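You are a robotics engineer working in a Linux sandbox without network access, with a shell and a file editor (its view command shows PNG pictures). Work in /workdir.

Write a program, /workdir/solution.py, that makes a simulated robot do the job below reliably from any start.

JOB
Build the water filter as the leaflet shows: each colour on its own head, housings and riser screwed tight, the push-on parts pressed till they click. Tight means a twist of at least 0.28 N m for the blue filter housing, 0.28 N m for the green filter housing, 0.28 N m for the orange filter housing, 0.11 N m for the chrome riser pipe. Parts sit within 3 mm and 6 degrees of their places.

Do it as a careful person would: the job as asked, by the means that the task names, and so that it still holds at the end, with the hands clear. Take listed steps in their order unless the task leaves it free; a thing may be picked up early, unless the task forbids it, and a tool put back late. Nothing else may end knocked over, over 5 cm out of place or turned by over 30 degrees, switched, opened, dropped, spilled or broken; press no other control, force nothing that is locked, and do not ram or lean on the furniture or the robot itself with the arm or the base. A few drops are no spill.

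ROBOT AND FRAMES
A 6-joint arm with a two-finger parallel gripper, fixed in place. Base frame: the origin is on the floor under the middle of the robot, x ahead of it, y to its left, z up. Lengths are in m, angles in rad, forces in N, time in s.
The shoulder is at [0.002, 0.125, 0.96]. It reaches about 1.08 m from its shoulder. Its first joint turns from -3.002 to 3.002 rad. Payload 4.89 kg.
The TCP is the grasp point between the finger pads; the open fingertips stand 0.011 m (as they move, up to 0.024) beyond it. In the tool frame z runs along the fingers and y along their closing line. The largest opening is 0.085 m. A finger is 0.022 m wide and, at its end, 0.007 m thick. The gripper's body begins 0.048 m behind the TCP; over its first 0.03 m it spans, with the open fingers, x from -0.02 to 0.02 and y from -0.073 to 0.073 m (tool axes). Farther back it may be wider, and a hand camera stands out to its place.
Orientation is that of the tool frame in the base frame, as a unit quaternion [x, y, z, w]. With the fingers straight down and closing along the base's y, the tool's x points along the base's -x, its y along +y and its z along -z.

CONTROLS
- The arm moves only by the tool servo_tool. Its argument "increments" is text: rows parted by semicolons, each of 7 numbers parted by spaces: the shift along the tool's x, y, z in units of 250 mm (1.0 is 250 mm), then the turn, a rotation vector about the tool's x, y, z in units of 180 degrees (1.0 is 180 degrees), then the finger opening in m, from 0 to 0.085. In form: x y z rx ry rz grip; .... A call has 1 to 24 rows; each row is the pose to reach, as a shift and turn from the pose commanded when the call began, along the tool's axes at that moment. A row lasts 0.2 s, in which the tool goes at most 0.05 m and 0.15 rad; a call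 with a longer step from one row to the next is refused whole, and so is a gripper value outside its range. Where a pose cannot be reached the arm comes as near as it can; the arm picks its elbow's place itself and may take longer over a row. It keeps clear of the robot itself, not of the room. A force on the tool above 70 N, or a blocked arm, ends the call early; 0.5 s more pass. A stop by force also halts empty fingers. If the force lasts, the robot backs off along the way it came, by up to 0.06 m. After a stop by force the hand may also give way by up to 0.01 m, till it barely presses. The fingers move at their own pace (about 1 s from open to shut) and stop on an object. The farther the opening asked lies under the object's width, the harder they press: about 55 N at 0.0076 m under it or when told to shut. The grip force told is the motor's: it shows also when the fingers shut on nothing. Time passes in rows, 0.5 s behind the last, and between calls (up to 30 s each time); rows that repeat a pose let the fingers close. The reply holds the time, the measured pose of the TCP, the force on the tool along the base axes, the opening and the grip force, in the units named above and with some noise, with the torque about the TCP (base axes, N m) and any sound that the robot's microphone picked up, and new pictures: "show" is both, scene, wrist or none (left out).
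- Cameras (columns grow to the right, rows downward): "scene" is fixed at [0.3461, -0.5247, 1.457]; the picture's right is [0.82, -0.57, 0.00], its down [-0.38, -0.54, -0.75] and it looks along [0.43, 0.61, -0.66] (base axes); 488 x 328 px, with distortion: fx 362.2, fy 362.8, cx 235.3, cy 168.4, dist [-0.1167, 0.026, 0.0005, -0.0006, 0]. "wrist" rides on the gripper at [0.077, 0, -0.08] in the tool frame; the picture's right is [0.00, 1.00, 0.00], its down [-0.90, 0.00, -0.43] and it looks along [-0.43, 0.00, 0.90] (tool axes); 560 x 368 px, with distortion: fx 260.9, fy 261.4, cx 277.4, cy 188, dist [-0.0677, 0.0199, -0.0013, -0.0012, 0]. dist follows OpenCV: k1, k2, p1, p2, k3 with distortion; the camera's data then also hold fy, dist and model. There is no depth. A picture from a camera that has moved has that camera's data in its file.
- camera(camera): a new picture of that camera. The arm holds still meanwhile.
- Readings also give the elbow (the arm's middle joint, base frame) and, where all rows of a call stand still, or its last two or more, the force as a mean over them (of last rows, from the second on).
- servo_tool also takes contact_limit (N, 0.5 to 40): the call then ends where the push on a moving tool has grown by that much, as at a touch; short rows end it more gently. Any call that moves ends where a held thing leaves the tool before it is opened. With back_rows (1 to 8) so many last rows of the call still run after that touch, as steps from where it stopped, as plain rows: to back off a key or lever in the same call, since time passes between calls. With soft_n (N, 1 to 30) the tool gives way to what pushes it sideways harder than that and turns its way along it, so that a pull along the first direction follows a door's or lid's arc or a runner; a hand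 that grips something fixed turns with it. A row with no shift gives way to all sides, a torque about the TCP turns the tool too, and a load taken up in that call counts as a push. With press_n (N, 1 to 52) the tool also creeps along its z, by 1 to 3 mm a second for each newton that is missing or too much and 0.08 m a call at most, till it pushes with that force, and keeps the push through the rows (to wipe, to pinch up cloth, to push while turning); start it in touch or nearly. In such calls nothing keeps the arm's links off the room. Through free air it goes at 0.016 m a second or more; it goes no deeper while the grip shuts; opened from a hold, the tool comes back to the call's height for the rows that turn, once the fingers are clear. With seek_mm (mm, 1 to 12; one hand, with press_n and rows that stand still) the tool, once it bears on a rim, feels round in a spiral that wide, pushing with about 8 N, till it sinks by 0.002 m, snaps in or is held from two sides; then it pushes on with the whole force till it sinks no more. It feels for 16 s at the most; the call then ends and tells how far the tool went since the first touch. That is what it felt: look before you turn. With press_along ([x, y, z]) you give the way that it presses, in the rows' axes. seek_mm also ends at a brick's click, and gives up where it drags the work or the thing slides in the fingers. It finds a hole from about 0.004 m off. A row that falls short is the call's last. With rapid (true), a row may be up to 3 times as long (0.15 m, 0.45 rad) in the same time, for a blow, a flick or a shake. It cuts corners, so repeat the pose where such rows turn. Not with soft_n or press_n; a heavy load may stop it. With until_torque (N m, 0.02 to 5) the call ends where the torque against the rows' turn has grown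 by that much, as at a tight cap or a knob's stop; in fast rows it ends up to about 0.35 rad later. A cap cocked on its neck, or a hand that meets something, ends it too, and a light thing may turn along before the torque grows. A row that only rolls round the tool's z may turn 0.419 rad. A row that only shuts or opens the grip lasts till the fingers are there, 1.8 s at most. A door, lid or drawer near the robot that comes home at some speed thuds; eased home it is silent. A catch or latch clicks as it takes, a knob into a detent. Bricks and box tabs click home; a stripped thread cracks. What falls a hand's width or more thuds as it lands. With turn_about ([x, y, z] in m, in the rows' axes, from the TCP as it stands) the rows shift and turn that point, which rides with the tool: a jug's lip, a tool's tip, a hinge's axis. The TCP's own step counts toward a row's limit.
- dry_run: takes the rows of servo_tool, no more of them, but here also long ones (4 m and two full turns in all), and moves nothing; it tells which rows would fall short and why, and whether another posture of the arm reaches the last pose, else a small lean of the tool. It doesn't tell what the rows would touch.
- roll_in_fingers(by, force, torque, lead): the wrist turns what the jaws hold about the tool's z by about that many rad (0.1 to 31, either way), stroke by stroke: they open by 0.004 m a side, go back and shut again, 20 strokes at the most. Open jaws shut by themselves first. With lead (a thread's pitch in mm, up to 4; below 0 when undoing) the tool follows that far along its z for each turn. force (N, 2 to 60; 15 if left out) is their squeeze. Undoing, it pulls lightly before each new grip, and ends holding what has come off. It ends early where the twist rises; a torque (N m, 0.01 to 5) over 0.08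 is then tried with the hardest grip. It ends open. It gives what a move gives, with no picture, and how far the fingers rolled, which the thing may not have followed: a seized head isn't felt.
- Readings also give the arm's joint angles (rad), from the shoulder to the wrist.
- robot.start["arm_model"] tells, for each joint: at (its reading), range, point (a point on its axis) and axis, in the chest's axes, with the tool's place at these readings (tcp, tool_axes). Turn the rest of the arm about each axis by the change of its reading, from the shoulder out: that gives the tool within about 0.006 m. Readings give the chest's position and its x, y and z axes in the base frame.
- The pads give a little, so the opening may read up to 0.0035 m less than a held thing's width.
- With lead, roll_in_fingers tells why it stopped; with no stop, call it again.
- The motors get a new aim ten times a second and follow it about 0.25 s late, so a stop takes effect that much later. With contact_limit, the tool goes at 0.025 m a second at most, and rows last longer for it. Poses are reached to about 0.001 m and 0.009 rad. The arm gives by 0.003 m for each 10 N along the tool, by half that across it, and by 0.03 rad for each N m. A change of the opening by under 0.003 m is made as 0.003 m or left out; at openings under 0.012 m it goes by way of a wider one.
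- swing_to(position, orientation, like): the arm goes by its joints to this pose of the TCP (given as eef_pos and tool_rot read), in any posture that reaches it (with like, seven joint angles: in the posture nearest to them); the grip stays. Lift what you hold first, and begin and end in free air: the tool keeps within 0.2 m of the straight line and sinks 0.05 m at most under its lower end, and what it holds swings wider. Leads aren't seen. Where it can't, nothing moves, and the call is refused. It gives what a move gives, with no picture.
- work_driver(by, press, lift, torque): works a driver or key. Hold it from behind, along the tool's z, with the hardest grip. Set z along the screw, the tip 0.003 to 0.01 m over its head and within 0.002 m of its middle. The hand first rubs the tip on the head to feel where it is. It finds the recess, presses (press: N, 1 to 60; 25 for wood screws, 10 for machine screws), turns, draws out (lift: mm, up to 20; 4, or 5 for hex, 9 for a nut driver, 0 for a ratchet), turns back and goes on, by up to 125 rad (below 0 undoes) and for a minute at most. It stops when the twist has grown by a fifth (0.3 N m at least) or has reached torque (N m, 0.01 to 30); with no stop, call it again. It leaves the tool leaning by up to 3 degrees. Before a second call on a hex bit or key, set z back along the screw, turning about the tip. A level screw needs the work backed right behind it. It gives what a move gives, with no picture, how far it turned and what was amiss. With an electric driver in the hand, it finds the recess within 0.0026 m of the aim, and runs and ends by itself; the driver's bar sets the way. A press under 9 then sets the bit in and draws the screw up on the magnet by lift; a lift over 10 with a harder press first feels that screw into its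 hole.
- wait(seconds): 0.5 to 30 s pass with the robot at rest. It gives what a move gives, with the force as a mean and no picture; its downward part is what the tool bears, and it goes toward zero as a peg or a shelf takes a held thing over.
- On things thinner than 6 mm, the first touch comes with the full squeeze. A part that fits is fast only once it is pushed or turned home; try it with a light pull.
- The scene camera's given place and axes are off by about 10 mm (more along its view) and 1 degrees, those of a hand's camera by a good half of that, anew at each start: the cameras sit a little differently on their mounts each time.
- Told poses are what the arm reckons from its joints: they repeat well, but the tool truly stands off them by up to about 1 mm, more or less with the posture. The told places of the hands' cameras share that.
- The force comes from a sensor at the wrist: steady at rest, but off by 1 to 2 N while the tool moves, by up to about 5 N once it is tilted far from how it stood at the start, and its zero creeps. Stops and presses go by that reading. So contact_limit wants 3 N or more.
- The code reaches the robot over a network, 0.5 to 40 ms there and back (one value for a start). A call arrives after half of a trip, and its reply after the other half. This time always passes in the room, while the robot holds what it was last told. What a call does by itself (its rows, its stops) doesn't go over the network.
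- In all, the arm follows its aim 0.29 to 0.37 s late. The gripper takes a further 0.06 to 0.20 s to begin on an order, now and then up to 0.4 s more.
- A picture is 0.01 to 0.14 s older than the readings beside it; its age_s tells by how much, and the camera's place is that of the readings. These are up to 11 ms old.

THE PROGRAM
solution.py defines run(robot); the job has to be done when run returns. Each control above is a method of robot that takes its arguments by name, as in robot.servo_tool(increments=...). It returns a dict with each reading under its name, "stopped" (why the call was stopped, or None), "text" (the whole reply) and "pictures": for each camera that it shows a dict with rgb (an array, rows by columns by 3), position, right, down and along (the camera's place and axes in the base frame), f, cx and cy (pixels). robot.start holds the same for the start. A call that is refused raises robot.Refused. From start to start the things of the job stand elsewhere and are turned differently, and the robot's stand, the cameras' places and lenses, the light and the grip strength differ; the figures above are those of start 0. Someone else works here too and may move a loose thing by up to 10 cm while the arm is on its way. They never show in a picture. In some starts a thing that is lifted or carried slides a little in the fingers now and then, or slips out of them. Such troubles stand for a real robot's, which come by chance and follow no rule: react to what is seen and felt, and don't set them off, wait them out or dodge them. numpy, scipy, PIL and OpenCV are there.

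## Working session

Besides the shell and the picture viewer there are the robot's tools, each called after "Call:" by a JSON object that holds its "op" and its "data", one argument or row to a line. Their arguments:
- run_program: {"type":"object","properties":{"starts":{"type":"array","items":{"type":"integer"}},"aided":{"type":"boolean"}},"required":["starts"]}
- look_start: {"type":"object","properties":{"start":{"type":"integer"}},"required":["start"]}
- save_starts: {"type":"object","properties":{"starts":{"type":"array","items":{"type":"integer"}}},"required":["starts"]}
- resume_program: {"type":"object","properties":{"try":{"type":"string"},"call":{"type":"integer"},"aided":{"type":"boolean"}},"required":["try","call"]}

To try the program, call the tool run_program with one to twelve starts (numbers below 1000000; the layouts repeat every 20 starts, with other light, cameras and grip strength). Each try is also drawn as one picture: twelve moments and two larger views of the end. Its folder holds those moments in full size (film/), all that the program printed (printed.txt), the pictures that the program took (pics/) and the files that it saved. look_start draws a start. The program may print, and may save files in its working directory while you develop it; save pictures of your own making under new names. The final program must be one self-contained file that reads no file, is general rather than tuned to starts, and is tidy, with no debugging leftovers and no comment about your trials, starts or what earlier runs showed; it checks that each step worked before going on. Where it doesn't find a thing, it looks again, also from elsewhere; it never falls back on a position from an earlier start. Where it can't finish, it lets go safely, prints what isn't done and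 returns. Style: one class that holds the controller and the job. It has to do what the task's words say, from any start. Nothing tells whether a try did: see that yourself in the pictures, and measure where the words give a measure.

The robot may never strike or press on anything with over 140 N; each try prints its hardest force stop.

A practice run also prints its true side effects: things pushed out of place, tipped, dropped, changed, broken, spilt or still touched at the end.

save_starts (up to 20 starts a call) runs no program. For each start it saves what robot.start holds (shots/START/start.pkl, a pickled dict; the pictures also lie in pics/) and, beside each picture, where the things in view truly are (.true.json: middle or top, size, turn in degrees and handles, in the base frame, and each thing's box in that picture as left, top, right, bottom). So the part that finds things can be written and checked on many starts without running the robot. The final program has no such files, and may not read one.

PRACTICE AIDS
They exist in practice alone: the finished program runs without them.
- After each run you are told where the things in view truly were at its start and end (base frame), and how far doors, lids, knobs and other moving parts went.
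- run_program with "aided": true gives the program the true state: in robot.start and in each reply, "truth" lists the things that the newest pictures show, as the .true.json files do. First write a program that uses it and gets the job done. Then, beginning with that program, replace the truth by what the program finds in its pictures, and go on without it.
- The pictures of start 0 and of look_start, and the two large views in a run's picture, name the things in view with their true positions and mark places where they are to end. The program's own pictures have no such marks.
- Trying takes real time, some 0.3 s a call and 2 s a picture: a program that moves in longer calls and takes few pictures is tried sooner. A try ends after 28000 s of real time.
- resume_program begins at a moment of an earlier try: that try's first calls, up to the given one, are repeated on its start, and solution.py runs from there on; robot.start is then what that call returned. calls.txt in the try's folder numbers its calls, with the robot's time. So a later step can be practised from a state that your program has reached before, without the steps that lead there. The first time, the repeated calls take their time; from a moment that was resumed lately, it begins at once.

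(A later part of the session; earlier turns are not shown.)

```bash
cd /workdir && grep -v "push \|slide " runs/026_start3/out.txt | cut -c1-200 | head -230
```

```text
  22   29 cal 27 0.9987228512763977 [ 0.8177  0.2071  0.7619 -1.5127  0.0004 -0.0018 -0.0021 -0.0025  0.0044 -0.0003]
  25   32    base [-0.1  0.2 -0.1 -0. ] found 0.62 tint 1.00 24
  49   56 tray fittings [0.53, 0.31]
  49   57 tray housings [0.34]
  65   77   found housing blue 0.42 at [794 550 793] tilt 0 ERR [-0.7 -0.4 -0.2] true tilt 0 yaw -80.0
  65   78   found housing green 0.36 at [808 472 793] tilt 0 ERR [-1.  -1.3 -0.3] true tilt 0 yaw -80.0
  65   79   found housing orange 0.10 at [781 627 784] tilt 0 ERR [-1.2 -0.7 -9.2] true tilt 0 yaw -80.0
  65   80   found cartridge blue 0.31 at [747 441 754] tilt 90 ERR [-1.2 -1.3  0.2] true tilt 90 yaw -76.0
  65   81   found cartridge green 0.37 at [679 607 776] tilt 0 ERR [-1.1 -0.3  0.5] true tilt 0 yaw -80.0
  65   82   found cartridge orange 0.45 at [692 532 776] tilt 0 ERR [-1.2 -1.1  0.7] true tilt 0 yaw -80.0
  65   82   found cap red 0.60 at [ 727 -130  744] tilt 0 ERR [-1.3 -1.1 -0.1] true tilt 0 yaw 11.0
  65   82   found cap red 0.56 at [758 -51 743] tilt 0 ERR [-1.7 -0.6 -0.8] true tilt 0 yaw 66.0
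  65   82   found cap red 0.56 at [ 843 -144  743] tilt 0 ERR [-1.2 -1.2 -0.8] true tilt 0 yaw -110.0
  65   84   found ring black 0.85 at [ 674 -121  750] tilt 1 ERR [-1.4 -0.9  0.3] true tilt 0 yaw -84.0
  65   84   found ring black 0.84 at [666 -45 751] tilt 1 ERR [-1.5 -0.4  0.6] true tilt 0 yaw -84.0
  65   84   found ring black 0.80 at [ 681 -197  751] tilt 1 ERR [-2.2 -0.8  0.5] true tilt 0 yaw -84.0
  65   85   found knob black 0.49 at [ 770 -162  746] tilt 0
  65   85   found riser chrome 0.20 at [827 -36 801] tilt 0 ERR [-1.5 -0.8  0.2] true tilt 0 yaw -84.0
  65   88   found spout chrome 0.28 at [800 -94 747] tilt 92 ERR [-1.2  0.2 -1.5] true tilt 90 yaw 168.0
  65   89   found elbow grey 0.35 at [ 833 -181  751] tilt 0 ERR [-1.3 -1.4 -0.3] true tilt 0 yaw -84.0
  65   89 ===== 0 black knob
  71  103   seen knob [0.52, 0.52, 0.23, 0.2, 0.17, 0.17, 0.14, 0.23] at [ 770 -162  746] tilt 0
  71  103   offset [333.8 -27.3   0.1   0. ] False
  71  103   plan (np.float64(0.4), array([0.0236, 0.    , 0.013 , 0.    , 0.0098, 0.012 , 0.    ]), False)
  73  107   last look [0.   0.89 0.89 0.89]
  73  107 TROUBLE it is no longer where it was , -0.01]
opening: 0.0357
finger_force: 0.1
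joint angles: [-0.412, 0.754, 0.0, 1.415, 2.171, 1.569, 0.112]
elbow: [0.3301, -0.1099, 1.27]
joints allow a turn about the tool's z of: [2.793, -3.142]
chest position: [-0.0002, -0.0001, 0.96]
chest axes: [[1.0, 0.0, 0.0], [0.0, 1.0, 0.0], [0.0, 0.0, 1.0]]
  81  116   seen knob [0.0, 0.48, 0.02, 0.01, 0.16, 0.16, 0.14, 0.13, 0.14, 0.16] at [ 729 -173  746] tilt 0
  81  116   offset [348.2 -26.4   0.1   0. ] False
  81  116   plan (np.float64(0.5), array([0.0236, 0.    , 0.013 , 0.    , 0.006 , 0.012 , 0.    ]), False)
  83  119   last look [0.85 0.61 0.86 0.84]
  93  129   grip 0.0234 0.023600000000000003 [-0.3 -0.4 -0.6]
  96  134    base [-0.4 -0.   0.1  0.6] found 0.52 tint 1.00 24
 101  140    in hand 0.56 [ -1.7   0.3   1.5  -0.1 -15.8   0.   -0. ]
 101  140    in hand 0.56 [ -1.7   0.3   1.5  -0.1 -15.8   0.   -0. ] at [781 172 789] tilt 1
 101  140    base [-0.  -0.1  0.2 -0.3] found 0.56 tint 1.00 22
 125  169     ['heard: snap']
 137  187    base [ 0.1  0.2 -0.3 -0.7] found 0.50 tint 0.97 64
 137  187   seen knob [0.54, 0.54] at [779 172 771] tilt 1
 137  187   offset [ 0.5 -1.9  1.4  0. ] True
 137  187 ===== 1 grey elbow
 143  196   seen elbow [0.43, 0.43, 0.09, 0.25, 0.06, 0.07, 0.09, 0.1, 0.06, 0.07] at [ 833 -181  750] tilt 0 ERR [-1.3 -1.1 -0.7] true tilt 0 yaw -84.0
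 143  196   offset [522.6 -26.6   0.    2.6] False
 143  196   plan (np.float64(0.6), array([0.019 , 0.    , 0.02  , 0.    , 0.006 , 0.012 , 2.8798]), False)
 145  200   last look [0.92 0.85 0.91 0.94]
 150  206   grip 0.0185 0.019 [ 0.4 -0.2  0.2]
 153  214    base [ 0.8 -0.3 -0.  -2.6] found 0.57 tint 1.00 22
 158  223    in hand 0.17 [  0.7   0.1   0.2   0.1  10.6   0.3 -52.1]
 158  223    in hand 0.17 [  0.7   0.1   0.2   0.1  10.6   0.3 -52.1] at [769 338 793] tilt 1 ERR [-1.2 -0.  -0.7] true tilt 0 yaw -90.0
 158  223    base [-0.1  0.3  0.2  2.6] found 0.48 tint 1.00 14
 184  267     ['heard: snap']
 196  286    base [-0.3 -0.5 -0.  -1.8] found 0.51 tint 0.96 56
 196  287   seen elbow [0.17, 0.17] at [768 338 776] tilt 0 ERR [-0.5 -0.4 -0.9] true tilt 0 yaw -87.0
 196  287   offset [ 0.1 -0.8  0.2  0.2] True
 196  287 ===== 2 black ring
 202  295   seen ring [0.99, 0.99] at [ 674 -121  750] tilt 1 ERR [-1.3 -0.8 -0.3] true tilt 0 yaw -84.0
 202  295   offset [448.  -14.2   0.8   0. ] False
 217  327   seen ring [0.96, 0.96] at [ 663 -121  749] tilt 23 ERR [-1.8  0.  -0.7] true tilt 25 yaw -84.0
 217  328   offset [451.7 -14.5  23.    0. ] False
 217  328   plan (np.float64(6.7), array([ 1.5072, -1.    ,  0.    ]), False)
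 220  334   last look [0.96 0.99 0.99 0.99]
 230  346   grip 0.0063 0.0055 [0.1 0.  0.6]
 233  361    base [-0.1  0.1  0.2  1. ] found 0.45 tint 1.00 16
 238  372    in hand 0.96 [ 0.4  0.6 -0.9 -8.  -9.9 -1.8  0. ]
 238  373    in hand 0.96 [ 0.4  0.6 -0.9 -8.  -9.9 -1.8  0. ] at [828 300 799] tilt 1 ERR [-1.3  0.1  0.2] true tilt 0 yaw -172.0
 238  373    base [-0.2 -0.   0.2 -0.3] found 0.45 tint 1.00 16
 254  406    base [-0.1 -0.1 -0.8  2.9] found 0.47 tint 0.98 48
 254  407   seen ring [0.98, 0.98, 0.98, 0.98, 0.98] at [828 301 774] tilt 8 ERR [-1.2 -1.   0.8] true tilt 9 yaw -173.0
 254  407   offset [0.6 9.9 8.5 0. ] False
 257  414    base [ 0.2  0.3  0.2 -3.5] found 0.53 tint 0.80 20
 289  486    base [ 0.1 -1.1 -0.3  7.9] found 0.42 tint 0.98 46
 289  487   seen ring [0.97, 0.97, 0.97, 0.96, 0.96] at [826 300 769] tilt 10 ERR [-1.6 -1.1  0.3] true tilt 10 yaw -171.0
 289  487   offset [0.2 5.4 9.8 0. ] False
 291  491    base [-0.1 -0.1  0.2  1.4] found 0.51 tint 1.00 16
 317  542    base [ 0.1  0.2 -0.5 -1.6] found 0.48 tint 0.98 48
 317  542   seen ring [0.95, 0.95, 0.94, 0.91, 0.89] at [827 300 766] tilt 4 ERR [-1.4 -0.8 -0.1] true tilt 1 yaw -171.0
 317  542   offset [0.3 2.  3.7 0. ] False
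 317  542 ===== 3 black ring
 323  552   seen ring [0.99, 0.99] at [666 -45 750] tilt 1 ERR [-1.6 -0.2  0.4] true tilt 0 yaw -84.0
 323  552   offset [310.2 -13.5   0.7   0. ] False
 341  582   seen ring [0.95, 0.96] at [656 -46 749] tilt 22 ERR [-1.   0.   0.1] true tilt 24 yaw -84.0
 341  582   offset [316.1 -14.6  22.3   0. ] False
 341  582   plan (np.float64(8.0), array([1.5654, 1.    , 0.    ]), False)
 343  585   last look [0.99 0.99 0.99 0.99]
 353  596   grip 0.0063 0.0055 [0.5 0.5 0.1]
 356  608    base [-0.4  0.2 -0.   0.8] found 0.50 tint 1.00 24
 358  613    in hand 0.98 [ 1.1 -0.4 -0.3 -2.8  2.6  5.2  0. ]
 358  613    in hand 0.98 [ 1.1 -0.4 -0.3 -2.8  2.6  5.2  0. ] at [831 217 798] tilt 0 ERR [-1.1 -1.  -0.7] true tilt 1 yaw 4.0
 358  613    base [ 0.  -0.2 -0.   0.3] found 0.49 tint 1.00 24
 374  643    base [ 0.3 -0.  -1.   0.5] found 0.46 tint 1.00 56
 374  643   seen ring [0.99, 0.99, 0.99, 0.98, 0.98] at [833 218 773] tilt 9 ERR [-0.9 -0.7 -0.6] true tilt 9 yaw 6.0
 374  643   offset [1.4 9.5 8.6 0. ] False
 376  649    base [ 0.   0.2  0.1 -1. ] found 0.52 tint 1.00 24
 404  711    base [-0.1 -0.3 -1.   1.3] found 0.48 tint 0.99 56
 404  711   seen ring [0.96, 0.95, 0.94, 0.92, 0.9] at [832 217 766] tilt 2 ERR [-1.2 -0.5 -0.3] true tilt 1 yaw 7.0
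 404  711   offset [0.3 1.8 2.4 0. ] False
 404  711 ===== 4 black ring
 410  722   seen ring [1.0, 1.0] at [ 681 -196  750] tilt 0 ERR [-2.  -0.4  0.2] true tilt 0 yaw -84.0
 410  722   offset [365.8 -13.7   0.5   0. ] False
 428  754   seen ring [0.96, 0.96] at [ 671 -196  749] tilt 23 ERR [-1.5 -0.9 -1.3] true tilt 25 yaw -85.0
 428  754   offset [369.7 -15.   22.7   0. ] False
 428  754   plan (np.float64(8.8), array([ 1.4475, -1.    ,  0.    ]), False)
 430  760   last look [0.96 0.99 0.99 0.99]
 440  771   grip 0.0063 0.0055 [-0.5  0.4 -0.2]
 443  785    base [-0.1  0.3 -0.2 -1.7] found 0.43 tint 0.79 24
 448  795    in hand 0.91 [  1.3   0.4  -0.2   1.9 -19.1  -6.5   0. ]
 448  796    in hand 0.91 [  1.3   0.4  -0.2   1.9 -19.1  -6.5   0. ] at [836 134 798] tilt 1 ERR [-0.6  0.5 -1.3] true tilt 1 yaw -167.0
 448  796    base [-0.1 -0.2 -0.2  0.9] found 0.42 tint 0.69 24
 461  822    base [ 0.3 -0.1 -1.2  0.1] found 0.51 tint 0.98 48
 461  823   seen ring [0.98, 0.98, 0.98, 0.98, 0.98] at [838 134 774] tilt 5 ERR [-1.1 -0.6 -0.5] true tilt 6 yaw -171.0
 461  823   offset [0.5 9.6 5.1 0. ] False
 463  828    base [-0.1  0.3 -0.3  0.1] found 0.46 tint 1.00 8
 486  875    base [ 0.1 -0.2 -1.   0.3] found 0.52 tint 0.98 48
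 486  876   seen ring [0.96, 0.96, 0.94, 0.93, 0.91] at [837 135 766] tilt 2 ERR [-0.9 -0.5 -0. ] true tilt 2 yaw -170.0
 486  876   offset [0.3 2.1 1.8 0. ] False
 486  876 ===== 5 blue cartridge
 492  887   seen cartridge [0.6, 0.01, 0.01, 0.42, 0.32, 0.6, 0.32, 0.6, 0.14, 0.14] at [747 441 754] tilt 88 ERR [-0.7 -1.4 -0.4] true tilt 90 yaw -76.0
 492  887   offset [175.4 -24.7  88.    0. ] False
 492  890   plan (np.float64(4.3), array([  0.035, -90.   ,   0.045,   0.   ,   0.004,   0.012,   0.   ]), True)
 494  898   last look [0.84 0.71 0.8  0.78]
 504  911   grip 0.0336 0.035 [ 0.  -0.3  0.5]
 516  942   seen cartridge [0.07, 0.35, 0.3, 0.07, 0.03, 0.3, 0.35, 0.02] at [689 291 747] tilt 90 ERR [-0.6 -0.4  0.4] true tilt 90 yaw 111.0
 516  942   offset [101.2 -29.4  90.1   0. ] False
 516  942   plan (np.float64(0.5), array([ 0.035, 45.   ,  0.066,  0.   ,  0.01 ,  0.012,  0.   ]), False)
 518  947   last look [0.6  0.57 0.39 0.49]
 528  957   grip 0.0347 0.035 [ 0.4 -0.4  1. ]
 532  971    base [-2.3 -0.5 -0.   0.5] found 0.91 tint -1.00 0
 534  976    in hand 0.56 [  0.7  -0.2  -3.7   0.6 -74.7   0.7   0. ]
 534  976    in hand 0.56 [  0.7  -0.2  -3.7   0.6 -74.7   0.7   0. ] at [828 299 837] tilt 4 ERR [ 1.8 -4.1  4.5] true tilt 1 yaw -41.0
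 534  976    base [ 0.   0.7  0.  -0.1] found 0.67 tint -1.00 0
 558 1029    in hand 0.55 [-1.4 -0.2  3.4 -0.1 12.4 -0.1 -0. ]
 558 1029    in hand 0.55 [-1.4 -0.2  3.4 -0.1 12.4 -0.1 -0. ] at [826 304 830] tilt 1 ERR [ 0.7 -3.   1. ] true tilt 5 yaw -41.0
 558 1029    base [ 2.4 -0.5  0.  -1.5] found 0.91 tint -1.00 0
 582 1081    in hand 0.52 [-0.3 -0.3 -0.1 -0.1 -0.6 -0.1 -0. ]
 582 1081    in hand 0.52 [-0.3 -0.3 -0.1 -0.1 -0.6 -0.1 -0. ] at [829 299 834] tilt 0 ERR [ 0.2 -3.6  0.7] true tilt 4 yaw -41.0
 582 1081    base [ 0.4 -0.3  0.  -4.6] found 0.82 tint -1.00 0
 604 1128    in hand 0.57 [ 0.3  0.6  0.2 -0.   4.8 -0.  -0. ]
 604 1128    in hand 0.57 [ 0.3  0.6  0.2 -0.   4.8 -0.  -0. ] at [828 302 834] tilt 0 ERR [ 0.3 -2.2  0.7] true tilt 4 yaw -41.0
 604 1128    base [-0.6  0.2 -0.   0.5] found 0.88 tint -1.00 0
 627 1178    in hand 0.61 [ 0.  -0.   0.1 -0.2 -1.1 -0.2  0. ]
 627 1178    in hand 0.61 [ 0.  -0.   0.1 -0.2 -1.1 -0.2  0. ] at [825 302 834] tilt 0 ERR [ 0.5 -2.9  0.1] true tilt 4 yaw -41.0
 627 1178    base [ 0.1 -0.4  0.  -3. ] found 0.80 tint -1.00 0
 651 1231    in hand 0.55 [ 0.1 -0.5 -0.2 -0.1 -2.  -0.1  0. ]
 651 1231    in hand 0.55 [ 0.1 -0.5 -0.2 -0.1 -2.  -0.1  0. ] at [824 299 834] tilt 0 ERR [-0.1 -2.8  0.5] true tilt 4 yaw -42.0
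 651 1231    base [ 0.  -0.5  0.  -0.2] found 0.76 tint -1.00 0
 675 1278    in hand 0.54 [-0.3  0.4  0.  -0.1  1.3 -0.1 -0. ]
 675 1278    in hand 0.54 [-0.3  0.4  0.  -0.1  1.3 -0.1 -0. ] at [826 298 834] tilt 0 ERR [ 0.6 -2.4  0.7] true tilt 4 yaw -42.0
 675 1278    base [ 0.2  0.6  0.  -0. ] found 0.65 tint -1.00 0
 697 1323    in hand 0.57 [  2.6   0.1  -4.1  -1.4 -23.   -1.7   0. ]
 697 1323    in hand 0.57 [  2.6   0.1  -4.1  -1.4 -23.   -1.7   0. ] at [829 296 839] tilt 1 ERR [ 1.8 -4.1  4.7] true tilt 4 yaw -42.0
 697 1323    base [-2.4  1.4 -0.  -0.3] found 0.76 tint -1.00 0
 714 1361 TROUBLE it does not go onto its seat : 0.0347
finger_force: 56.1
joint angles: [0.007, 1.232, 0.0, 0.401, 1.066, 0.881, 0.789]
elbow: [0.4609, 0.0101, 1.1011]
joints allow a turn about the tool's z of: [2.269, -3.84]
chest position: [-0.0001, -0.0001, 0.9601]
chest axes: [[1.0, 0.0, 0.0001], [0.0, 1.0, 0.0001], [-0.0001, -0.0001, 1.0]]
 728 1397   seen cartridge [0.33, 0.33, 0.31, 0.08, 0.21, 0.31, 0.33, 0.02] at [694 293 747] tilt 91 ERR [-0.7 -0.7 -0.6] true tilt 90 yaw 112.0
 728 1397   offset [ 97.8 -28.8  90.9   0. ] False
 728 1397   plan (np.float64(0.6), array([ 0.035, 45.   ,  0.066,  0.   ,  0.01 ,  0.012,  0.   ]), False)
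 730 1403   last look [0.59 0.44 0.41 0.56]
 740 1413   grip 0.0347 0.035 [-0.1  0.3 -0.3]
 744 1428    base [-0.3  2.7  0.  -0.2] found 0.32 tint -1.00 0
 749 1438    in hand 0.47 [ 2.  -1.  -3.1 -0.1  8.1 -0.   0. ]
 749 1438    in hand 0.49 [-0.4 -0.9  1.1 -0.1  9.9 -0.   0. ] at [830 302 832] tilt 1 ERR [-0.5 -0.8 -0.6] true tilt 2 yaw -42.0
 749 1438    base [ 0.1  1.5 -0.  -0.2] found 0.56 tint -1.00 0
 773 1488    in hand 0.67 [ 0.   0.2  0.1  0.   5.1  0.  -0. ]
 773 1488    in hand 0.67 [ 0.   0.2  0.1  0.   5.1  0.  -0. ] at [832 303 834] tilt 1 ERR [-0.4 -1.  -0.6] true tilt 1 yaw -42.0
 773 1488    base [ 0.1 -2.2  0.   0.2] found 0.69 tint -1.00 0
 791 1528     ['heard: snap']
 803 1552    base [ 2.3 -2.9 -0.4  7.9] found 0.58 tint 0.96 58
 803 1552   seen cartridge [0.53, 0.53] at [827 299 816] tilt 1 ERR [-1.6 -0.5 -0.6] true tilt 1 yaw -43.0
 803 1552   offset [0.3 0.6 1.1 0. ] True
 803 1552 ===== 6 green cartridge
 809 1564   seen cartridge [0.37, 0.37, 0.02, 0.03, 0.05, 0.01, 0.01, 0.05, 0.01, 0.01] at [679 607 775] tilt 0 ERR [-0.9 -0.2 -0.3] true tilt 0 yaw -80.0
 809 1564   offset [418.4 -41.2   0.1   0. ] False
 809 1564   plan (np.float64(0.0), array([0.035, 0.   , 0.066, 0.   , 0.017, 0.012, 0.   ]), False)
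 811 1569   last look [0.89 0.86 0.89 0.89]
 821 1581   grip 0.0339 0.035 [0.  0.2 0.4]
 824 1590    base [-0.3  0.9  0.4 -9.1] found 0.52 tint 0.99 24
 827 1597    in hand 0.64 [ 0.8  0.1 -1.1  4.4 -0.3  0.   0. ]
 827 1597    in hand 0.64 [ 0.8  0.1 -1.1  4.4 -0.3  0.   0. ] at [832 217 835] tilt 0 ERR [-1.2 -0.7  0.2] true tilt 0 yaw -77.0
 827 1597    base [ 0.3 -0.2  0.4  1.1] found 0.48 tint 1.00 24
 848 1646     ['heard: snap']
 860 1668    base [ 0.1 -0.2  0.3  2.3] found 0.60 tint 0.99 72
 860 1668   seen cartridge [0.53, 0.54] at [832 217 816] tilt 0 ERR [-0.9 -0.8 -0.4] true tilt 0 yaw -77.0
 860 1668   offset [ 0.3 -0.3  0.1  0. ] True
 860 1668 ===== 7 orange cartridge
 866 1679   seen cartridge [0.49, 0.49, 0.02, 0.02, 0.02, 0.02, 0.01, 0.01, 0.02, 0.02] at [692 532 775] tilt 0 ERR [-1.  -1.2 -0. ] true tilt 0 yaw -80.0
 866 1679   offset [423.3 -40.9   0.1   0. ] False
 866 1680   plan (np.float64(0.0), array([0.035, 0.   , 0.066, 0.   , 0.017, 0.012, 0.   ]), False)
 868 1684   last look [0.81 0.74 0.78 0.84]
 878 1697   grip 0.0339 0.035 [-0.3 -0.6 -0.1]
 881 1707    base [-0.1 -0.5  0.2  1.2] found 0.55 tint 1.00 24
 886 1718    in hand 0.59 [ 0.3  0.2 -0.4  4.3  3.   0.   0. ]
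 886 1718    in hand 0.59 [ 0.3  0.2 -0.4  4.3  3.   0.   0. ] at [836 134 834] tilt 0 ERR [-1.2 -1.   0.4] true tilt 0 yaw -77.0
 886 1719    base [-0.2  0.2  0.1  3.2] found 0.56 tint 0.97 24
 912 1781     ['heard: snap']
 924 1805    base [-0.   0.1  0.1 -1.9] found 0.60 tint 1.00 56
 924 1806   seen cartridge [0.55, 0.54] at [838 135 815] tilt 0 ERR [-1.4 -0.4 -0.6] true tilt 0 yaw -77.0
 924 1806   offset [ 0.4 -0.5  0.1  0. ] True
 924 1806 ===== 8 chrome riser
 930 1817   seen riser [0.25, 0.25, 0.04, 0.03, 0.06, 0.04, 0.04, 0.02, 0.01, 0.01] at [826 -36 802] tilt 0 ERR [-1.9 -1.   0.8] true tilt 0 yaw -84.0
 930 1817   offset [111.6 -25.    0.1   0. ] False
 930 1817   plan (np.float64(0.0), array([0.016, 0.   , 0.105, 0.   , 0.017, 0.012, 0.   ]), False)
 932 1822   last look [0.49 0.43 0.52 0.49]
 940 1832   grip 0.0161 0.016 [-0.5 -0.3  0.2]
 943 1839    base [ 0.4  0.1 -0.   1.8] found 0.63 tint 0.95 24
 948 1847    in hand 0.38 [-0.  -0.2 -0.4 -1.7  0.7 -0.   0. ]
 948 1847    in hand 0.38 [-0.  -0.2 -0.4 -1.7  0.7 -0.   0. ] at [822  75 846] tilt 0 ERR [-1.4 -1.2  0.5] true tilt 0 yaw -81.0
 948 1847    base [-0.4  0.1  0.   2.4] found 0.58 tint 0.91 24
 973 1894    base [ 0.2 -0.2  0.  -3.4] found 0.62 tint 0.93 52
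 973 1894   seen riser [0.32, 0.32] at [821  75 832] tilt 0 ERR [-1.8 -0.8 -0.3] true tilt 0 yaw -80.0
 973 1894   offset [0.3 4.8 0.  0. ] False
 975 1898   last look [0.66 0.57 0.67 0.42]
 982 1909   grip 0.0161 0.016 [ 0.2 -1.7 -0.3]
 986 1969   roll 12.008 None None
 987 2038   roll 6.789 the twist at the wrist rose to the torque asked for None
 995 2051    base [ 0.1  0.1  0.2 -0.2] found 0.64 tint 0.91 51
 995 2051   seen riser [0.3, 0.3] at [821  75 827] tilt 0 ERR [-1.8 -0.9 -0.2] true tilt 0 yaw -71.0
 995 2051   offset [ 0.3 -0.1  0.   0. ] True
 995 2051 ===== 9 blue housing
1001 2064   seen housing [0.49, 0.49, 0.03, 0.02, 0.02, 0.01, 0.01, 0.02, 0.01, 0.02] at [794 550 793] tilt 0 ERR [-0.6 -0.4 -0.5] true tilt 0 yaw -80.0
```

View /workdir/runs/026_start3/film.png

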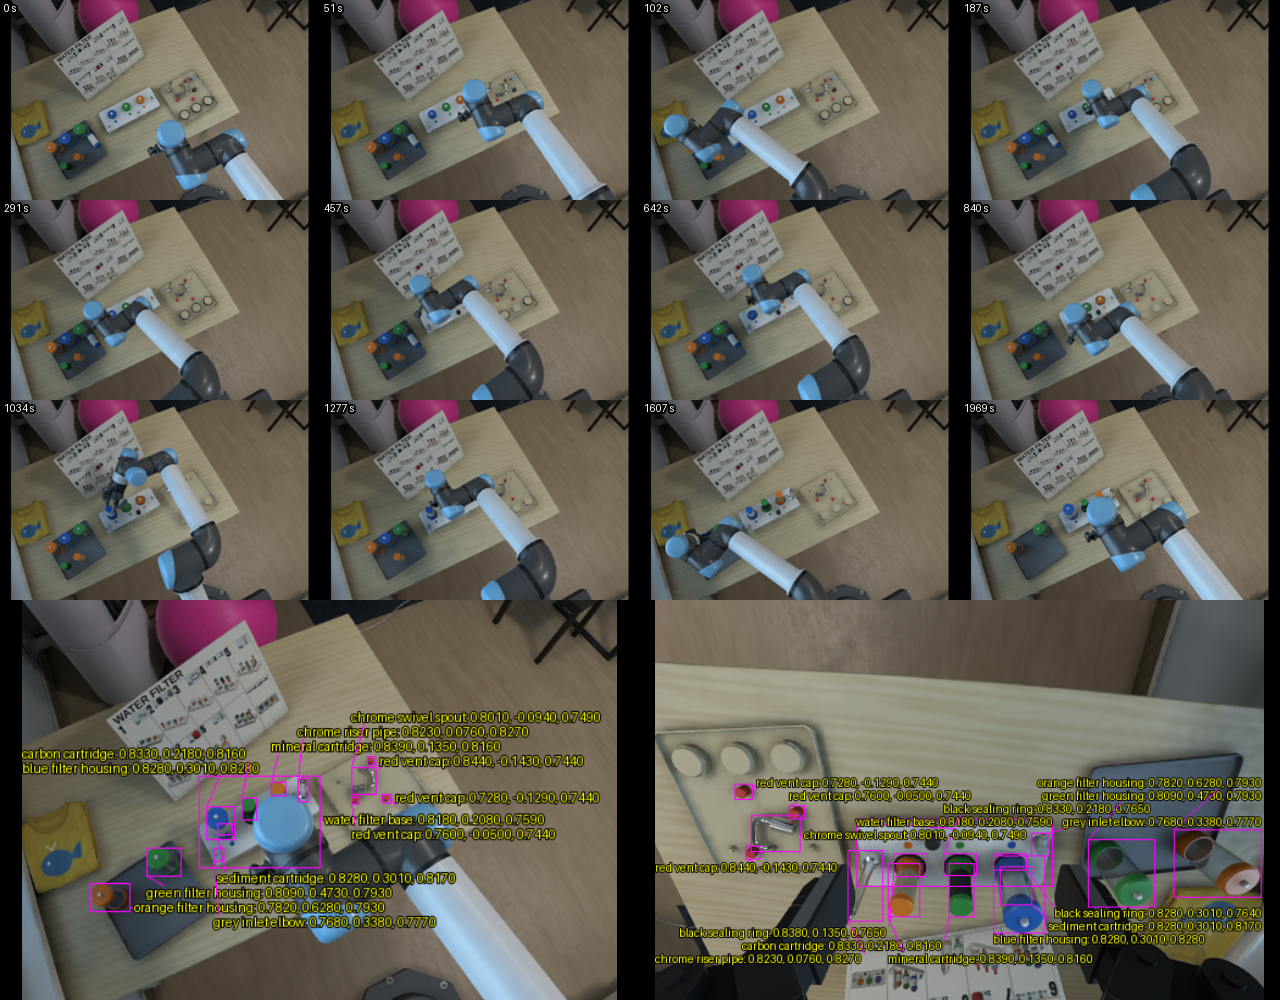

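```bash
cd /workdir; wc -l src/*.py; cat mk.sh; cat dev/hook.py; cat src/a_head.py
```

```text
  358 src/a_head.py
  222 src/b_parts.py
  252 src/c_arm.py
  181 src/d_look.py
  213 src/e_find.py
   99 src/f_plan.py
  320 src/g_job.py
 1645 total
#!/bin/bash
# ./mk.sh [state.pkl]  dev build;  ./mk.sh final
cd /workdir
if [ "$1" = final ]; then
  cat src/*.py | grep -v '# DEV$' | sed 's/^              self\.\(find_base\|survey\)()/            self.\1()/' > solution.py
else
  cat src/*.py dev/hook.py > solution.py; echo "RESUME = '$1'" >> solution.py
fi
python -c "import ast;ast.parse(open('/workdir/solution.py').read())" && wc -l solution.py


# ---- dev hook
import pickle as _pk, traceback as _tb, time as _time, os as _os
np.set_printoptions(suppress=True, linewidth=200, precision=4)
_S = SimpleNamespace(p=None, t0=_time.time(), truth={})
_NAMES={('cartridge','blue'):'sediment',('cartridge','green'):'carbon',('cartridge','orange'):'mineral',('housing','blue'):'blue f',('housing','green'):'green f',('housing','orange'):'orange f',('cap','red'):'cap',('ring','black'):'sealing',('knob','black'):'knob',('elbow','grey'):'elbow',('riser','chrome'):'riser',('spout','chrome'):'spout'}
_MID={'cartridge':(0,0,.039),'housing':(0,0,.0565),'cap':(0,0,.0075),'ring':(0,0,.002),'knob':(0,0,.011),'elbow':(0,-.0075,.015),'riser':(0,0,.065),'spout':(0,-.0235,.036)}
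def dev(*a):
    with open('out.txt', 'a') as f: print('%4d %4.0f' % (len(_S.p.log) - 1, _time.time() - _S.t0), *a, file=f)
def off(b, part, T):
    """our pose against the truth (aided runs)"""
    if T is None: return ''
    m = apply(T, _MID[part.name]); here = 'at %s tilt %.0f' % ((1000 * m).round().astype(int), np.degrees(np.arccos(np.clip(T[2, 2], -1, 1))))
    c = [t for r in [e[2] for e in _S.p.log if e[2].get('truth')][-22:][::-1] for t in r['truth'] if _NAMES[part.name, part.colour] in t['name']]
    if not c: return here
    last = [t for t in [e[2] for e in _S.p.log if e[2].get('truth')][-1]['truth'] if _NAMES[part.name, part.colour] in t['name']]
    t = min(last if last and part.name not in ('cap', 'ring') else c, key=lambda t: norm(m - t['centre']))
    return here + ' ERR %s true tilt %s yaw %s' % ((1000 * (m - t['centre'])).round(1), t['tilt'], t['yaw'])
def mark(b, part):
    k = [p is part for p in b.parts].index(True); dev('=====', k, part.colour, part.name)
    _pk.dump({k: v for k, v in vars(b).items() if k not in ('robot', 'reply')}, open('state%d_%d.pkl' % (k, len(_S.p.log) - 1), 'wb'))
class _Proxy:
    def __init__(s, robot):
        s.r = robot; s.start = robot.start; s.Refused = robot.Refused; s.log = [('start', {}, s.slim(robot.start))]
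    def slim(s, r):
        r = dict(r)
        if r.get('pictures'):
            r['pictures'] = {k: {**v, 'rgb': cv2.imencode('.png', v['rgb'])[1]} for k, v in r['pictures'].items()}
        return r
    def __getattr__(s, name):
        def call(**kw):
            r = getattr(s.r, name)(**kw); s.log.append((name, kw, s.slim(r)))
            if 'heard' in r['text']: dev('   ', [l for l in r['text'].split('\n') if 'heard' in l])
            return r
        return call
def run(robot):
    p = _S.p = _Proxy(robot)
    try:
        if RESUME:
            b = FilterBuilder.__new__(FilterBuilder); vars(b).update(_pk.load(open(RESUME, 'rb'))); b.robot = p
            b.reply = p.wait(seconds=0.5)
        else:
            b = FilterBuilder(p)
        b.build()
    except Exception:
        dev(_tb.format_exc()); print(_tb.format_exc()[-600:])
    finally:
        dev('end'); _pk.dump(p.log, open('log.pkl', 'wb'))
"""Builds the water filter of the leaflet, guided by the wrist camera and the force sensor.

Poses are 4 x 4 matrices in the robot's frame. A part's own frame has its origin in the middle of
its lower end and z along its axis; the arm of the elbow and of the spout points along its -y.
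The filter base's frame lies on its top face, with x to its right and y to its back.
"""
import functools
import itertools
from types import SimpleNamespace

import cv2
import numpy as np
from scipy import ndimage
from scipy.optimize import least_squares
from scipy.spatial.transform import Rotation

MM = 0.001
X, Y, Z = np.eye(3)
norm = np.linalg.norm
inv = np.linalg.inv


# ------------------------------------------------------------------------------------- geometry
def rot(vector):
    return cv2.Rodrigues(np.array(vector, float))[0]


def rotvec(R):
    return Rotation.from_matrix(R).as_rotvec()


def pose(p=(0, 0, 0), R=np.eye(3)):
    T = np.eye(4)
    T[:3, :3], T[:3, 3] = R, p
    return T


def nudge(x):
    """The pose made of a shift and a rotation vector."""
    return pose(x[:3], rot(x[3:6]))


def shifted(T, d):
    return pose(T[:3, 3] + d, T[:3, :3])


def apply(T, points):
    return np.asarray(points) @ T[:3, :3].T + T[:3, 3]


def unit(v):
    return v / (norm(v, axis=-1, keepdims=True) + 1e-12)


def heading(angle):
    return np.array([np.cos(angle), np.sin(angle), 0.0])


def azimuth(v):
    return np.arctan2(v[1], v[0])


def wrap(angle, about=0.0):
    return (angle - about + np.pi) % (2 * np.pi) - np.pi + about


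def swing(a, b):
    """The least rotation vector that takes direction a to direction b."""
    axis = np.cross(a, b)
    return unit(axis) * np.arctan2(norm(axis), a @ b)


def hanging(yaw, lean=(0, 0, 0)):
    """The tool with its fingers down, turned about the vertical and then leant."""
    return rot(lean) @ rot(yaw * Z) @ np.diag([-1.0, 1.0, -1.0])


def yaw_and_lean(R):
    lean = swing(-Z, R[:, 2])
    return azimuth(-(rot(-lean) @ R)[:, 0]), lean


def tilt(T):
    """The angle between a frame's z and the vertical, whichever way it points."""
    return np.arccos(min(1.0, abs(T[2, 2])))


def circle(count):
    angles = np.arange(count) * 2 * np.pi / count
    return np.c_[np.cos(angles), np.sin(angles), np.zeros(count)]


# A solid is a cone between two points: (a, b, radius at a, radius at b, whether its rims show).
def lathe(sections, at=(0, 0, 0), axis=Z):
    """Solids round an axis from (from, to, radius, end radius), in mm."""
    return np.array([np.r_[MM * np.r_[at + axis * z0, at + axis * z1, r0, r1], 1]
                     for z0, z1, r0, r1 in sections])


def tube(points, radius):
    return np.array([np.r_[MM * np.r_[a, b, radius, radius], 0] for a, b in zip(points, points[1:])])


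def placed(T, solids):
    return np.c_[apply(T, solids[:, :3]), apply(T, solids[:, 3:6]), solids[:, 6:]]


def across(axis):
    first = unit(np.cross(axis, [0.31, 0.52, 0.79]))
    return first, np.cross(axis, first)


def on_surface(solids, along, angle):
    """Surface points, one on each solid, and the direction round the axis there."""
    span = solids[:, 3:6] - solids[:, :3]
    first, second = across(unit(span))
    radial = first * np.cos(angle)[:, None] + second * np.sin(angle)[:, None]
    radius = solids[:, 6] + (solids[:, 7] - solids[:, 6]) * along
    points = solids[:, :3] + span * along[:, None] + radial * radius[:, None]
    return points, np.cross(unit(span), radial)


def hidden(solids, points, eye, skin=0.3 * MM):
    """Which points lie behind or inside the solids, seen from the eye."""
    span = solids[:, 3:6] - solids[:, :3]
    length, axis = norm(span, axis=1)[:, None], unit(span)[:, None]
    start, ray = points[None] - solids[:, None, :3], (eye - points)[None]
    height, climb = (start * axis).sum(-1), (ray * axis).sum(-1) + 1e-12
    t0, t1 = (skin - height) / climb, (length - skin - height) / climb
    enter, leave = np.maximum(np.minimum(t0, t1), 0), np.minimum(np.maximum(t0, t1), 1)
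    start, ray = start - height[..., None] * axis, ray - climb[..., None] * axis
    t = np.clip(-(start * ray).sum(-1) / ((ray ** 2).sum(-1) + 1e-12), enter, leave)
    radius = solids[:, 6:7] + (solids[:, 7:8] - solids[:, 6:7]) * (height + t * climb) / length
    inside = norm(start + t[..., None] * ray, axis=-1) < radius - skin
    return ((leave > enter) & (length > 2 * skin) & inside).any(0)


def outline(solids, eye, spacing):
    """Points and tangents of the rims and flanks that the eye sees."""
    rows = []
    for i, solid in enumerate(solids):
        span, to_eye = solid[3:6] - solid[:3], eye - solid[:3]
        length, axis = norm(span), unit(span)
        for end in ((0, 1) if length > 0.5 * MM else (1,)) if solid[8] else ():
            count = max(10, int(2 * np.pi * solid[6 + end] / spacing))
            rows += [(i, end, 2 * np.pi * k / count, 0) for k in range(count)]
        side = np.array(across(axis)) @ to_eye
        graze = (solid[6] - (solid[6] - solid[7]) / length * (to_eye @ axis)) / (norm(side) + 1e-9)
        count = round(length * norm(side) / norm(to_eye) / spacing)
        if abs(graze) < 1:
            rows += [(i, (k + 0.5) / count, azimuth(side) + sign * np.arccos(graze), 1)
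                     for sign in (-1, 1) for k in range(count)]
    index, along, angle, flank = np.array(rows).T
    chosen = solids[index.astype(int)]
    points, tangents = on_surface(chosen, along, angle)
    tangents = np.where(flank[:, None], unit(on_surface(chosen, along + 0.01, angle)[0] - points), tangents)
    seen = ~hidden(solids, points, eye)
    return points[seen], tangents[seen]


def solid_distance(solids, points):
    """Each point's distance from the nearest solid, below zero inside."""
    span = solids[:, 3:6] - solids[:, :3]
    axis, half = unit(span), norm(span, axis=1) / 2
    offset = points[:, None] - (solids[:, :3] + span / 2)
    height = np.einsum("psk,sk->ps", offset, axis)
    out = np.sqrt(np.maximum((offset ** 2).sum(-1) - height ** 2, 0)) - solids[:, 6:8].max(1)
    beyond = abs(height) - half
    return (np.hypot(np.maximum(out, 0), np.maximum(beyond, 0)) + np.minimum(np.maximum(out, beyond), 0)).min(1)


def box(T, low, high):
    """A box between two corners in the frame T: its middle, its three axes and its half sizes."""
    return np.vstack([apply(T, np.add(low, high) / 2), T[:3, :3].T, np.subtract(high, low) / 2])


def box_distance(boxes, points):
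    """Each point's distance from the nearest box, below zero inside."""
    axes = boxes[:, 1:4]
    local = (points @ axes.reshape(-1, 3).T).reshape(len(points), -1, 3) - np.einsum("bik,bk->bi", axes, boxes[:, 0])
    out = abs(local) - boxes[:, 4]
    return (norm(np.maximum(out, 0), axis=2) + np.minimum(out.max(2), 0)).min(1)


def fingertip(opening):
    """How far the fingertips stand beyond the TCP; the linkage swings them out as they close."""
    return np.sqrt(0.0567 ** 2 - (0.037 - (0.085 - opening) / 2) ** 2) - 0.032


def finger_points(opening, side):
    """Points on one finger's skin, in the tool's frame."""
    back = np.array([0, 3, 6.5, 10, 14, 19, 25, 31, 37]) * MM
    thick = np.interp(back, [0, 0.010, 0.036], [0.007, 0.012, 0.015])
    return np.array([(x, side * (opening / 2 + share * t), fingertip(opening) - b)
                     for b, t in zip(back, thick) for share in (0, 0.5, 1)
                     for x in np.linspace(-0.011, 0.011, 7 if b < 0.012 else 3)])


def linkage_balls(opening):
    """Balls (x, y, z, radius) that cover the links behind the fingers."""
    half, tip = opening / 2, fingertip(opening)
    inner, outer = np.array([half + 0.0075, tip - 0.0445]), np.array([half + 0.0255, tip - 0.051])
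    links = ((inner, outer, 0.008), (inner, (0.0132, -0.0775), 0.013), (outer, (0.06, -0.08), 0.006))
    return np.array([(x, side * y, z, 0.007) for a, b, width in links for y, z in np.linspace(a, b, 5)
                     for x in (-width, 0, width) for side in (-1, 1)])


# The palm, the wrist, and the camera with its bracket.
HAND_BALLS = np.array([(0, 0, -0.102, 0.042), (0, 0, -0.14, 0.048), (0, 0, -0.19, 0.052), (0, 0, -0.245, 0.068),
                       (0.05, 0, -0.11, 0.025), (0.083, -0.012, -0.092, 0.028), (0.083, 0.012, -0.092, 0.028)])


def as_balls(points):
    return np.c_[points, np.zeros(len(points))]


def moved(T, balls):
    return np.c_[apply(T, balls[:, :3]), balls[:, 3]]


@functools.lru_cache(maxsize=None)
def hand_balls(opening):
    fingers = as_balls(np.vstack([finger_points(opening, side) for side in (-1, 1)]))
    return np.vstack([fingers, linkage_balls(opening), HAND_BALLS])


# ------------------------------------------------------------------------------------- pictures
def project(view, points, camera=None):
    camera = view.camera if camera is None else camera
    local = (points - camera[:3, 3]) @ camera[:3, :3]
    depth = np.maximum(local[..., 2], MM)
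    x, y = np.clip(local[..., 0] / depth, -1.6, 1.6), np.clip(local[..., 1] / depth, -1.6, 1.6)
    k1, k2, p1, p2, k3 = view.dist
    r2 = x * x + y * y
    k = 1 + r2 * (k1 + r2 * (k2 + r2 * k3))
    return np.stack([x * k + 2 * p1 * x * y + p2 * (r2 + 2 * x * x),
                     y * k + p1 * (r2 + 2 * y * y) + 2 * p2 * x * y], -1) * view.focal + view.centre


def on_plane(view, pixels, z):
    """Where the rays through these pixels meet the level plane at height z."""
    K = np.array([[view.focal[0], 0, view.centre[0]], [0, view.focal[1], view.centre[1]], [0, 0, 1]])
    flat = cv2.undistortPoints(np.array(pixels, float).reshape(-1, 1, 2), K, view.dist)[:, 0]
    rays = np.c_[flat, np.ones(len(flat))] @ view.camera[:3, :3].T
    return view.camera[:3, 3] + rays * ((z - view.camera[2, 3]) / rays[:, 2:])


def sample(image, pixels):
    if image.ndim == 3:
        return np.stack([sample(image[..., c], pixels) for c in range(image.shape[2])], -1)
    return ndimage.map_coordinates(image, [pixels[..., 1], pixels[..., 0]], order=1, mode="nearest")


def in_sight(view, points, blockers=()):
    """Which points are in the picture and behind neither the fingers nor the blocking solids."""
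    seen = sample(view.clear, project(view, points)) > 0.99
    return seen & ~hidden(blockers, points, view.camera[:3, 3]) if len(blockers) else seen


def image_normals(view, points, tangents):
    pixels = project(view, points)
    along = unit(project(view, points + 0.1 * MM * tangents) - pixels)
    return pixels, along, np.c_[-along[:, 1], along[:, 0]]


def find_edges(view, points, tangents, reach):
    """The best edge within reach (pixels) across each outline point: place, normal and weight."""
    pixels, along, normal = image_normals(view, points, tangents)
    steps = np.arange(-reach - 1, reach + 1.01, 0.5)
    line = pixels[:, None] + normal[:, None] * steps[:, None]
    profile = np.mean([sample(view.image, line + k * along[:, None]) for k in (-0.8, 0, 0.8)], axis=0)
    slope = norm(profile[:, 2:] - profile[:, :-2], axis=-1)
    before, here, after, steps = slope[:, :-2], slope[:, 1:-1], slope[:, 2:], steps[2:-2]
    score = ((here >= before) & (here >= after)) * np.sqrt(here) * np.exp(-(steps / reach) ** 2)
    best = np.arange(len(points)), score.argmax(1)
    a, b, c = before[best], here[best], after[best]
    offset = steps[best[1]] + 0.5 * np.clip(0.5 * (a - c) / (a - 2 * b + c - 1e-9), -0.5, 0.5)
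    return pixels + normal * offset[:, None], normal, np.clip((b - 3) / 20, 0, 1) * (score[best] > 0)


def find_cord(view, points, tangents, reach):
    """Like find_edges, for the middle of a sealing ring's dark cord."""
    pixels, _, normal = image_normals(view, points, tangents)
    half = view.focal[0] * CORD / ((points - view.camera[:3, 3]) @ view.camera[:3, 2])
    steps = np.arange(-reach, reach + 0.01, 0.25)
    light = np.log(view.image.max(2) + 15)

    def at(offset):
        return sample(light, pixels[:, None] + normal[:, None] * (steps + offset[:, None])[..., None])

    falls, rises = np.maximum(at(-half - 1) - at(1 - half), 0), np.maximum(at(half + 1) - at(half - 1), 0)
    score = np.sqrt(falls * rises) * np.exp(-0.5 * (steps / reach) ** 2)
    return pixels + normal * steps[score.argmax(1), None], normal, np.clip(score.max(1) / 0.3 - 0.2, 0, 1)


def fit(views, model, x, spread, reaches, blockers=(), solids=None):
    """Fits a model to the edges in the views.

    model(x) gives the thing's pose and the camera's correction; spread is how far each unknown may
    be off. Without solids the thing is a sealing ring. Returns x and the share of outline found.
    """
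    x = np.array(x, float)
    first, stiffness = x.copy(), 1 / np.array(spread, float) ** 2
    for reach in reaches:
        T, correction = model(x)
        found = []
        for view in views:
            view.camera = view.told @ correction
            if solids is None:
                points, tangents = RING_RADIUS * circle(72) + CORD * Z, np.cross(Z, circle(72))
            else:
                points, tangents = outline(solids, apply(inv(T), view.camera[:3, 3]), 1.5 * MM)
            seen = in_sight(view, apply(T, points), blockers)
            if seen.any():
                finder = find_cord if solids is None else find_edges
                found.append((view, points[seen],
                              *finder(view, apply(T, points[seen]), tangents[seen] @ T[:3, :3].T, reach)))
        if not found:
            return first, 0.0

        def misses(y):
            T, correction = model(y)
            return np.concatenate([((project(v, apply(T, p), v.told @ correction) - edge) * n).sum(1)
                                   for v, p, edge, n, _ in found])

        weight, miss = np.concatenate([f[-1] for f in found]), misses(x)
        J = np.array([(misses(x + 1e-5 * d) - miss) / 1e-5 for d in np.eye(len(x))]).T
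        step = np.zeros(len(x))
        for _ in range(7):
            w = weight / (1 + ((miss + J @ step) / (0.3 * reach)) ** 2)
            step = -np.linalg.solve((J.T * w) @ J + np.diag(stiffness), (J.T * w) @ miss + stiffness * (x - first))
        x = x + step
    return x, float(np.sum(weight * (abs(miss + J @ step) < 0.8)) / max(len(weight), 20))


# Hue, its tolerance (degrees) and the least saturation.
HUES = {"blue": (218, 28, 0.33), "green": (130, 35, 0.2), "orange": (26, 14, 0.38), "red": (358, 14, 0.33)}


def hue_match(image, colour):
    """How well each pixel has the colour's hue, from 0 to 1, and its saturation."""
    hue, saturation, value = cv2.split(cv2.cvtColor(np.float32(image / 255), cv2.COLOR_RGB2HSV))
    middle, width, _ = HUES[colour]
    off = abs((hue - middle + 180) % 360 - 180)
    return np.clip(3 - 2.5 * off / width, 0, 1) * (value > 0.06), saturation


def round_spots(view, colour):
    """Middles and radii (pixels) of the compact patches of a colour, at several strengths."""
    match, saturation = hue_match(view.image, colour)
    spots = []
    for level in (0.15, 0.25, 0.4, 0.55):
        mask = (match > 0.5) & (saturation > level) & (view.clear > 0)
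        _, _, stats, middles = cv2.connectedComponentsWithStats(mask.astype(np.uint8))
        spots += [(*m, np.sqrt(area / np.pi)) for (_, _, w, h, area), m in zip(stats[1:], middles[1:])
                  if area > 20 and area > 0.5 * max(w, h) ** 2 * 0.75]
    return np.array(spots).reshape(-1, 3)
```

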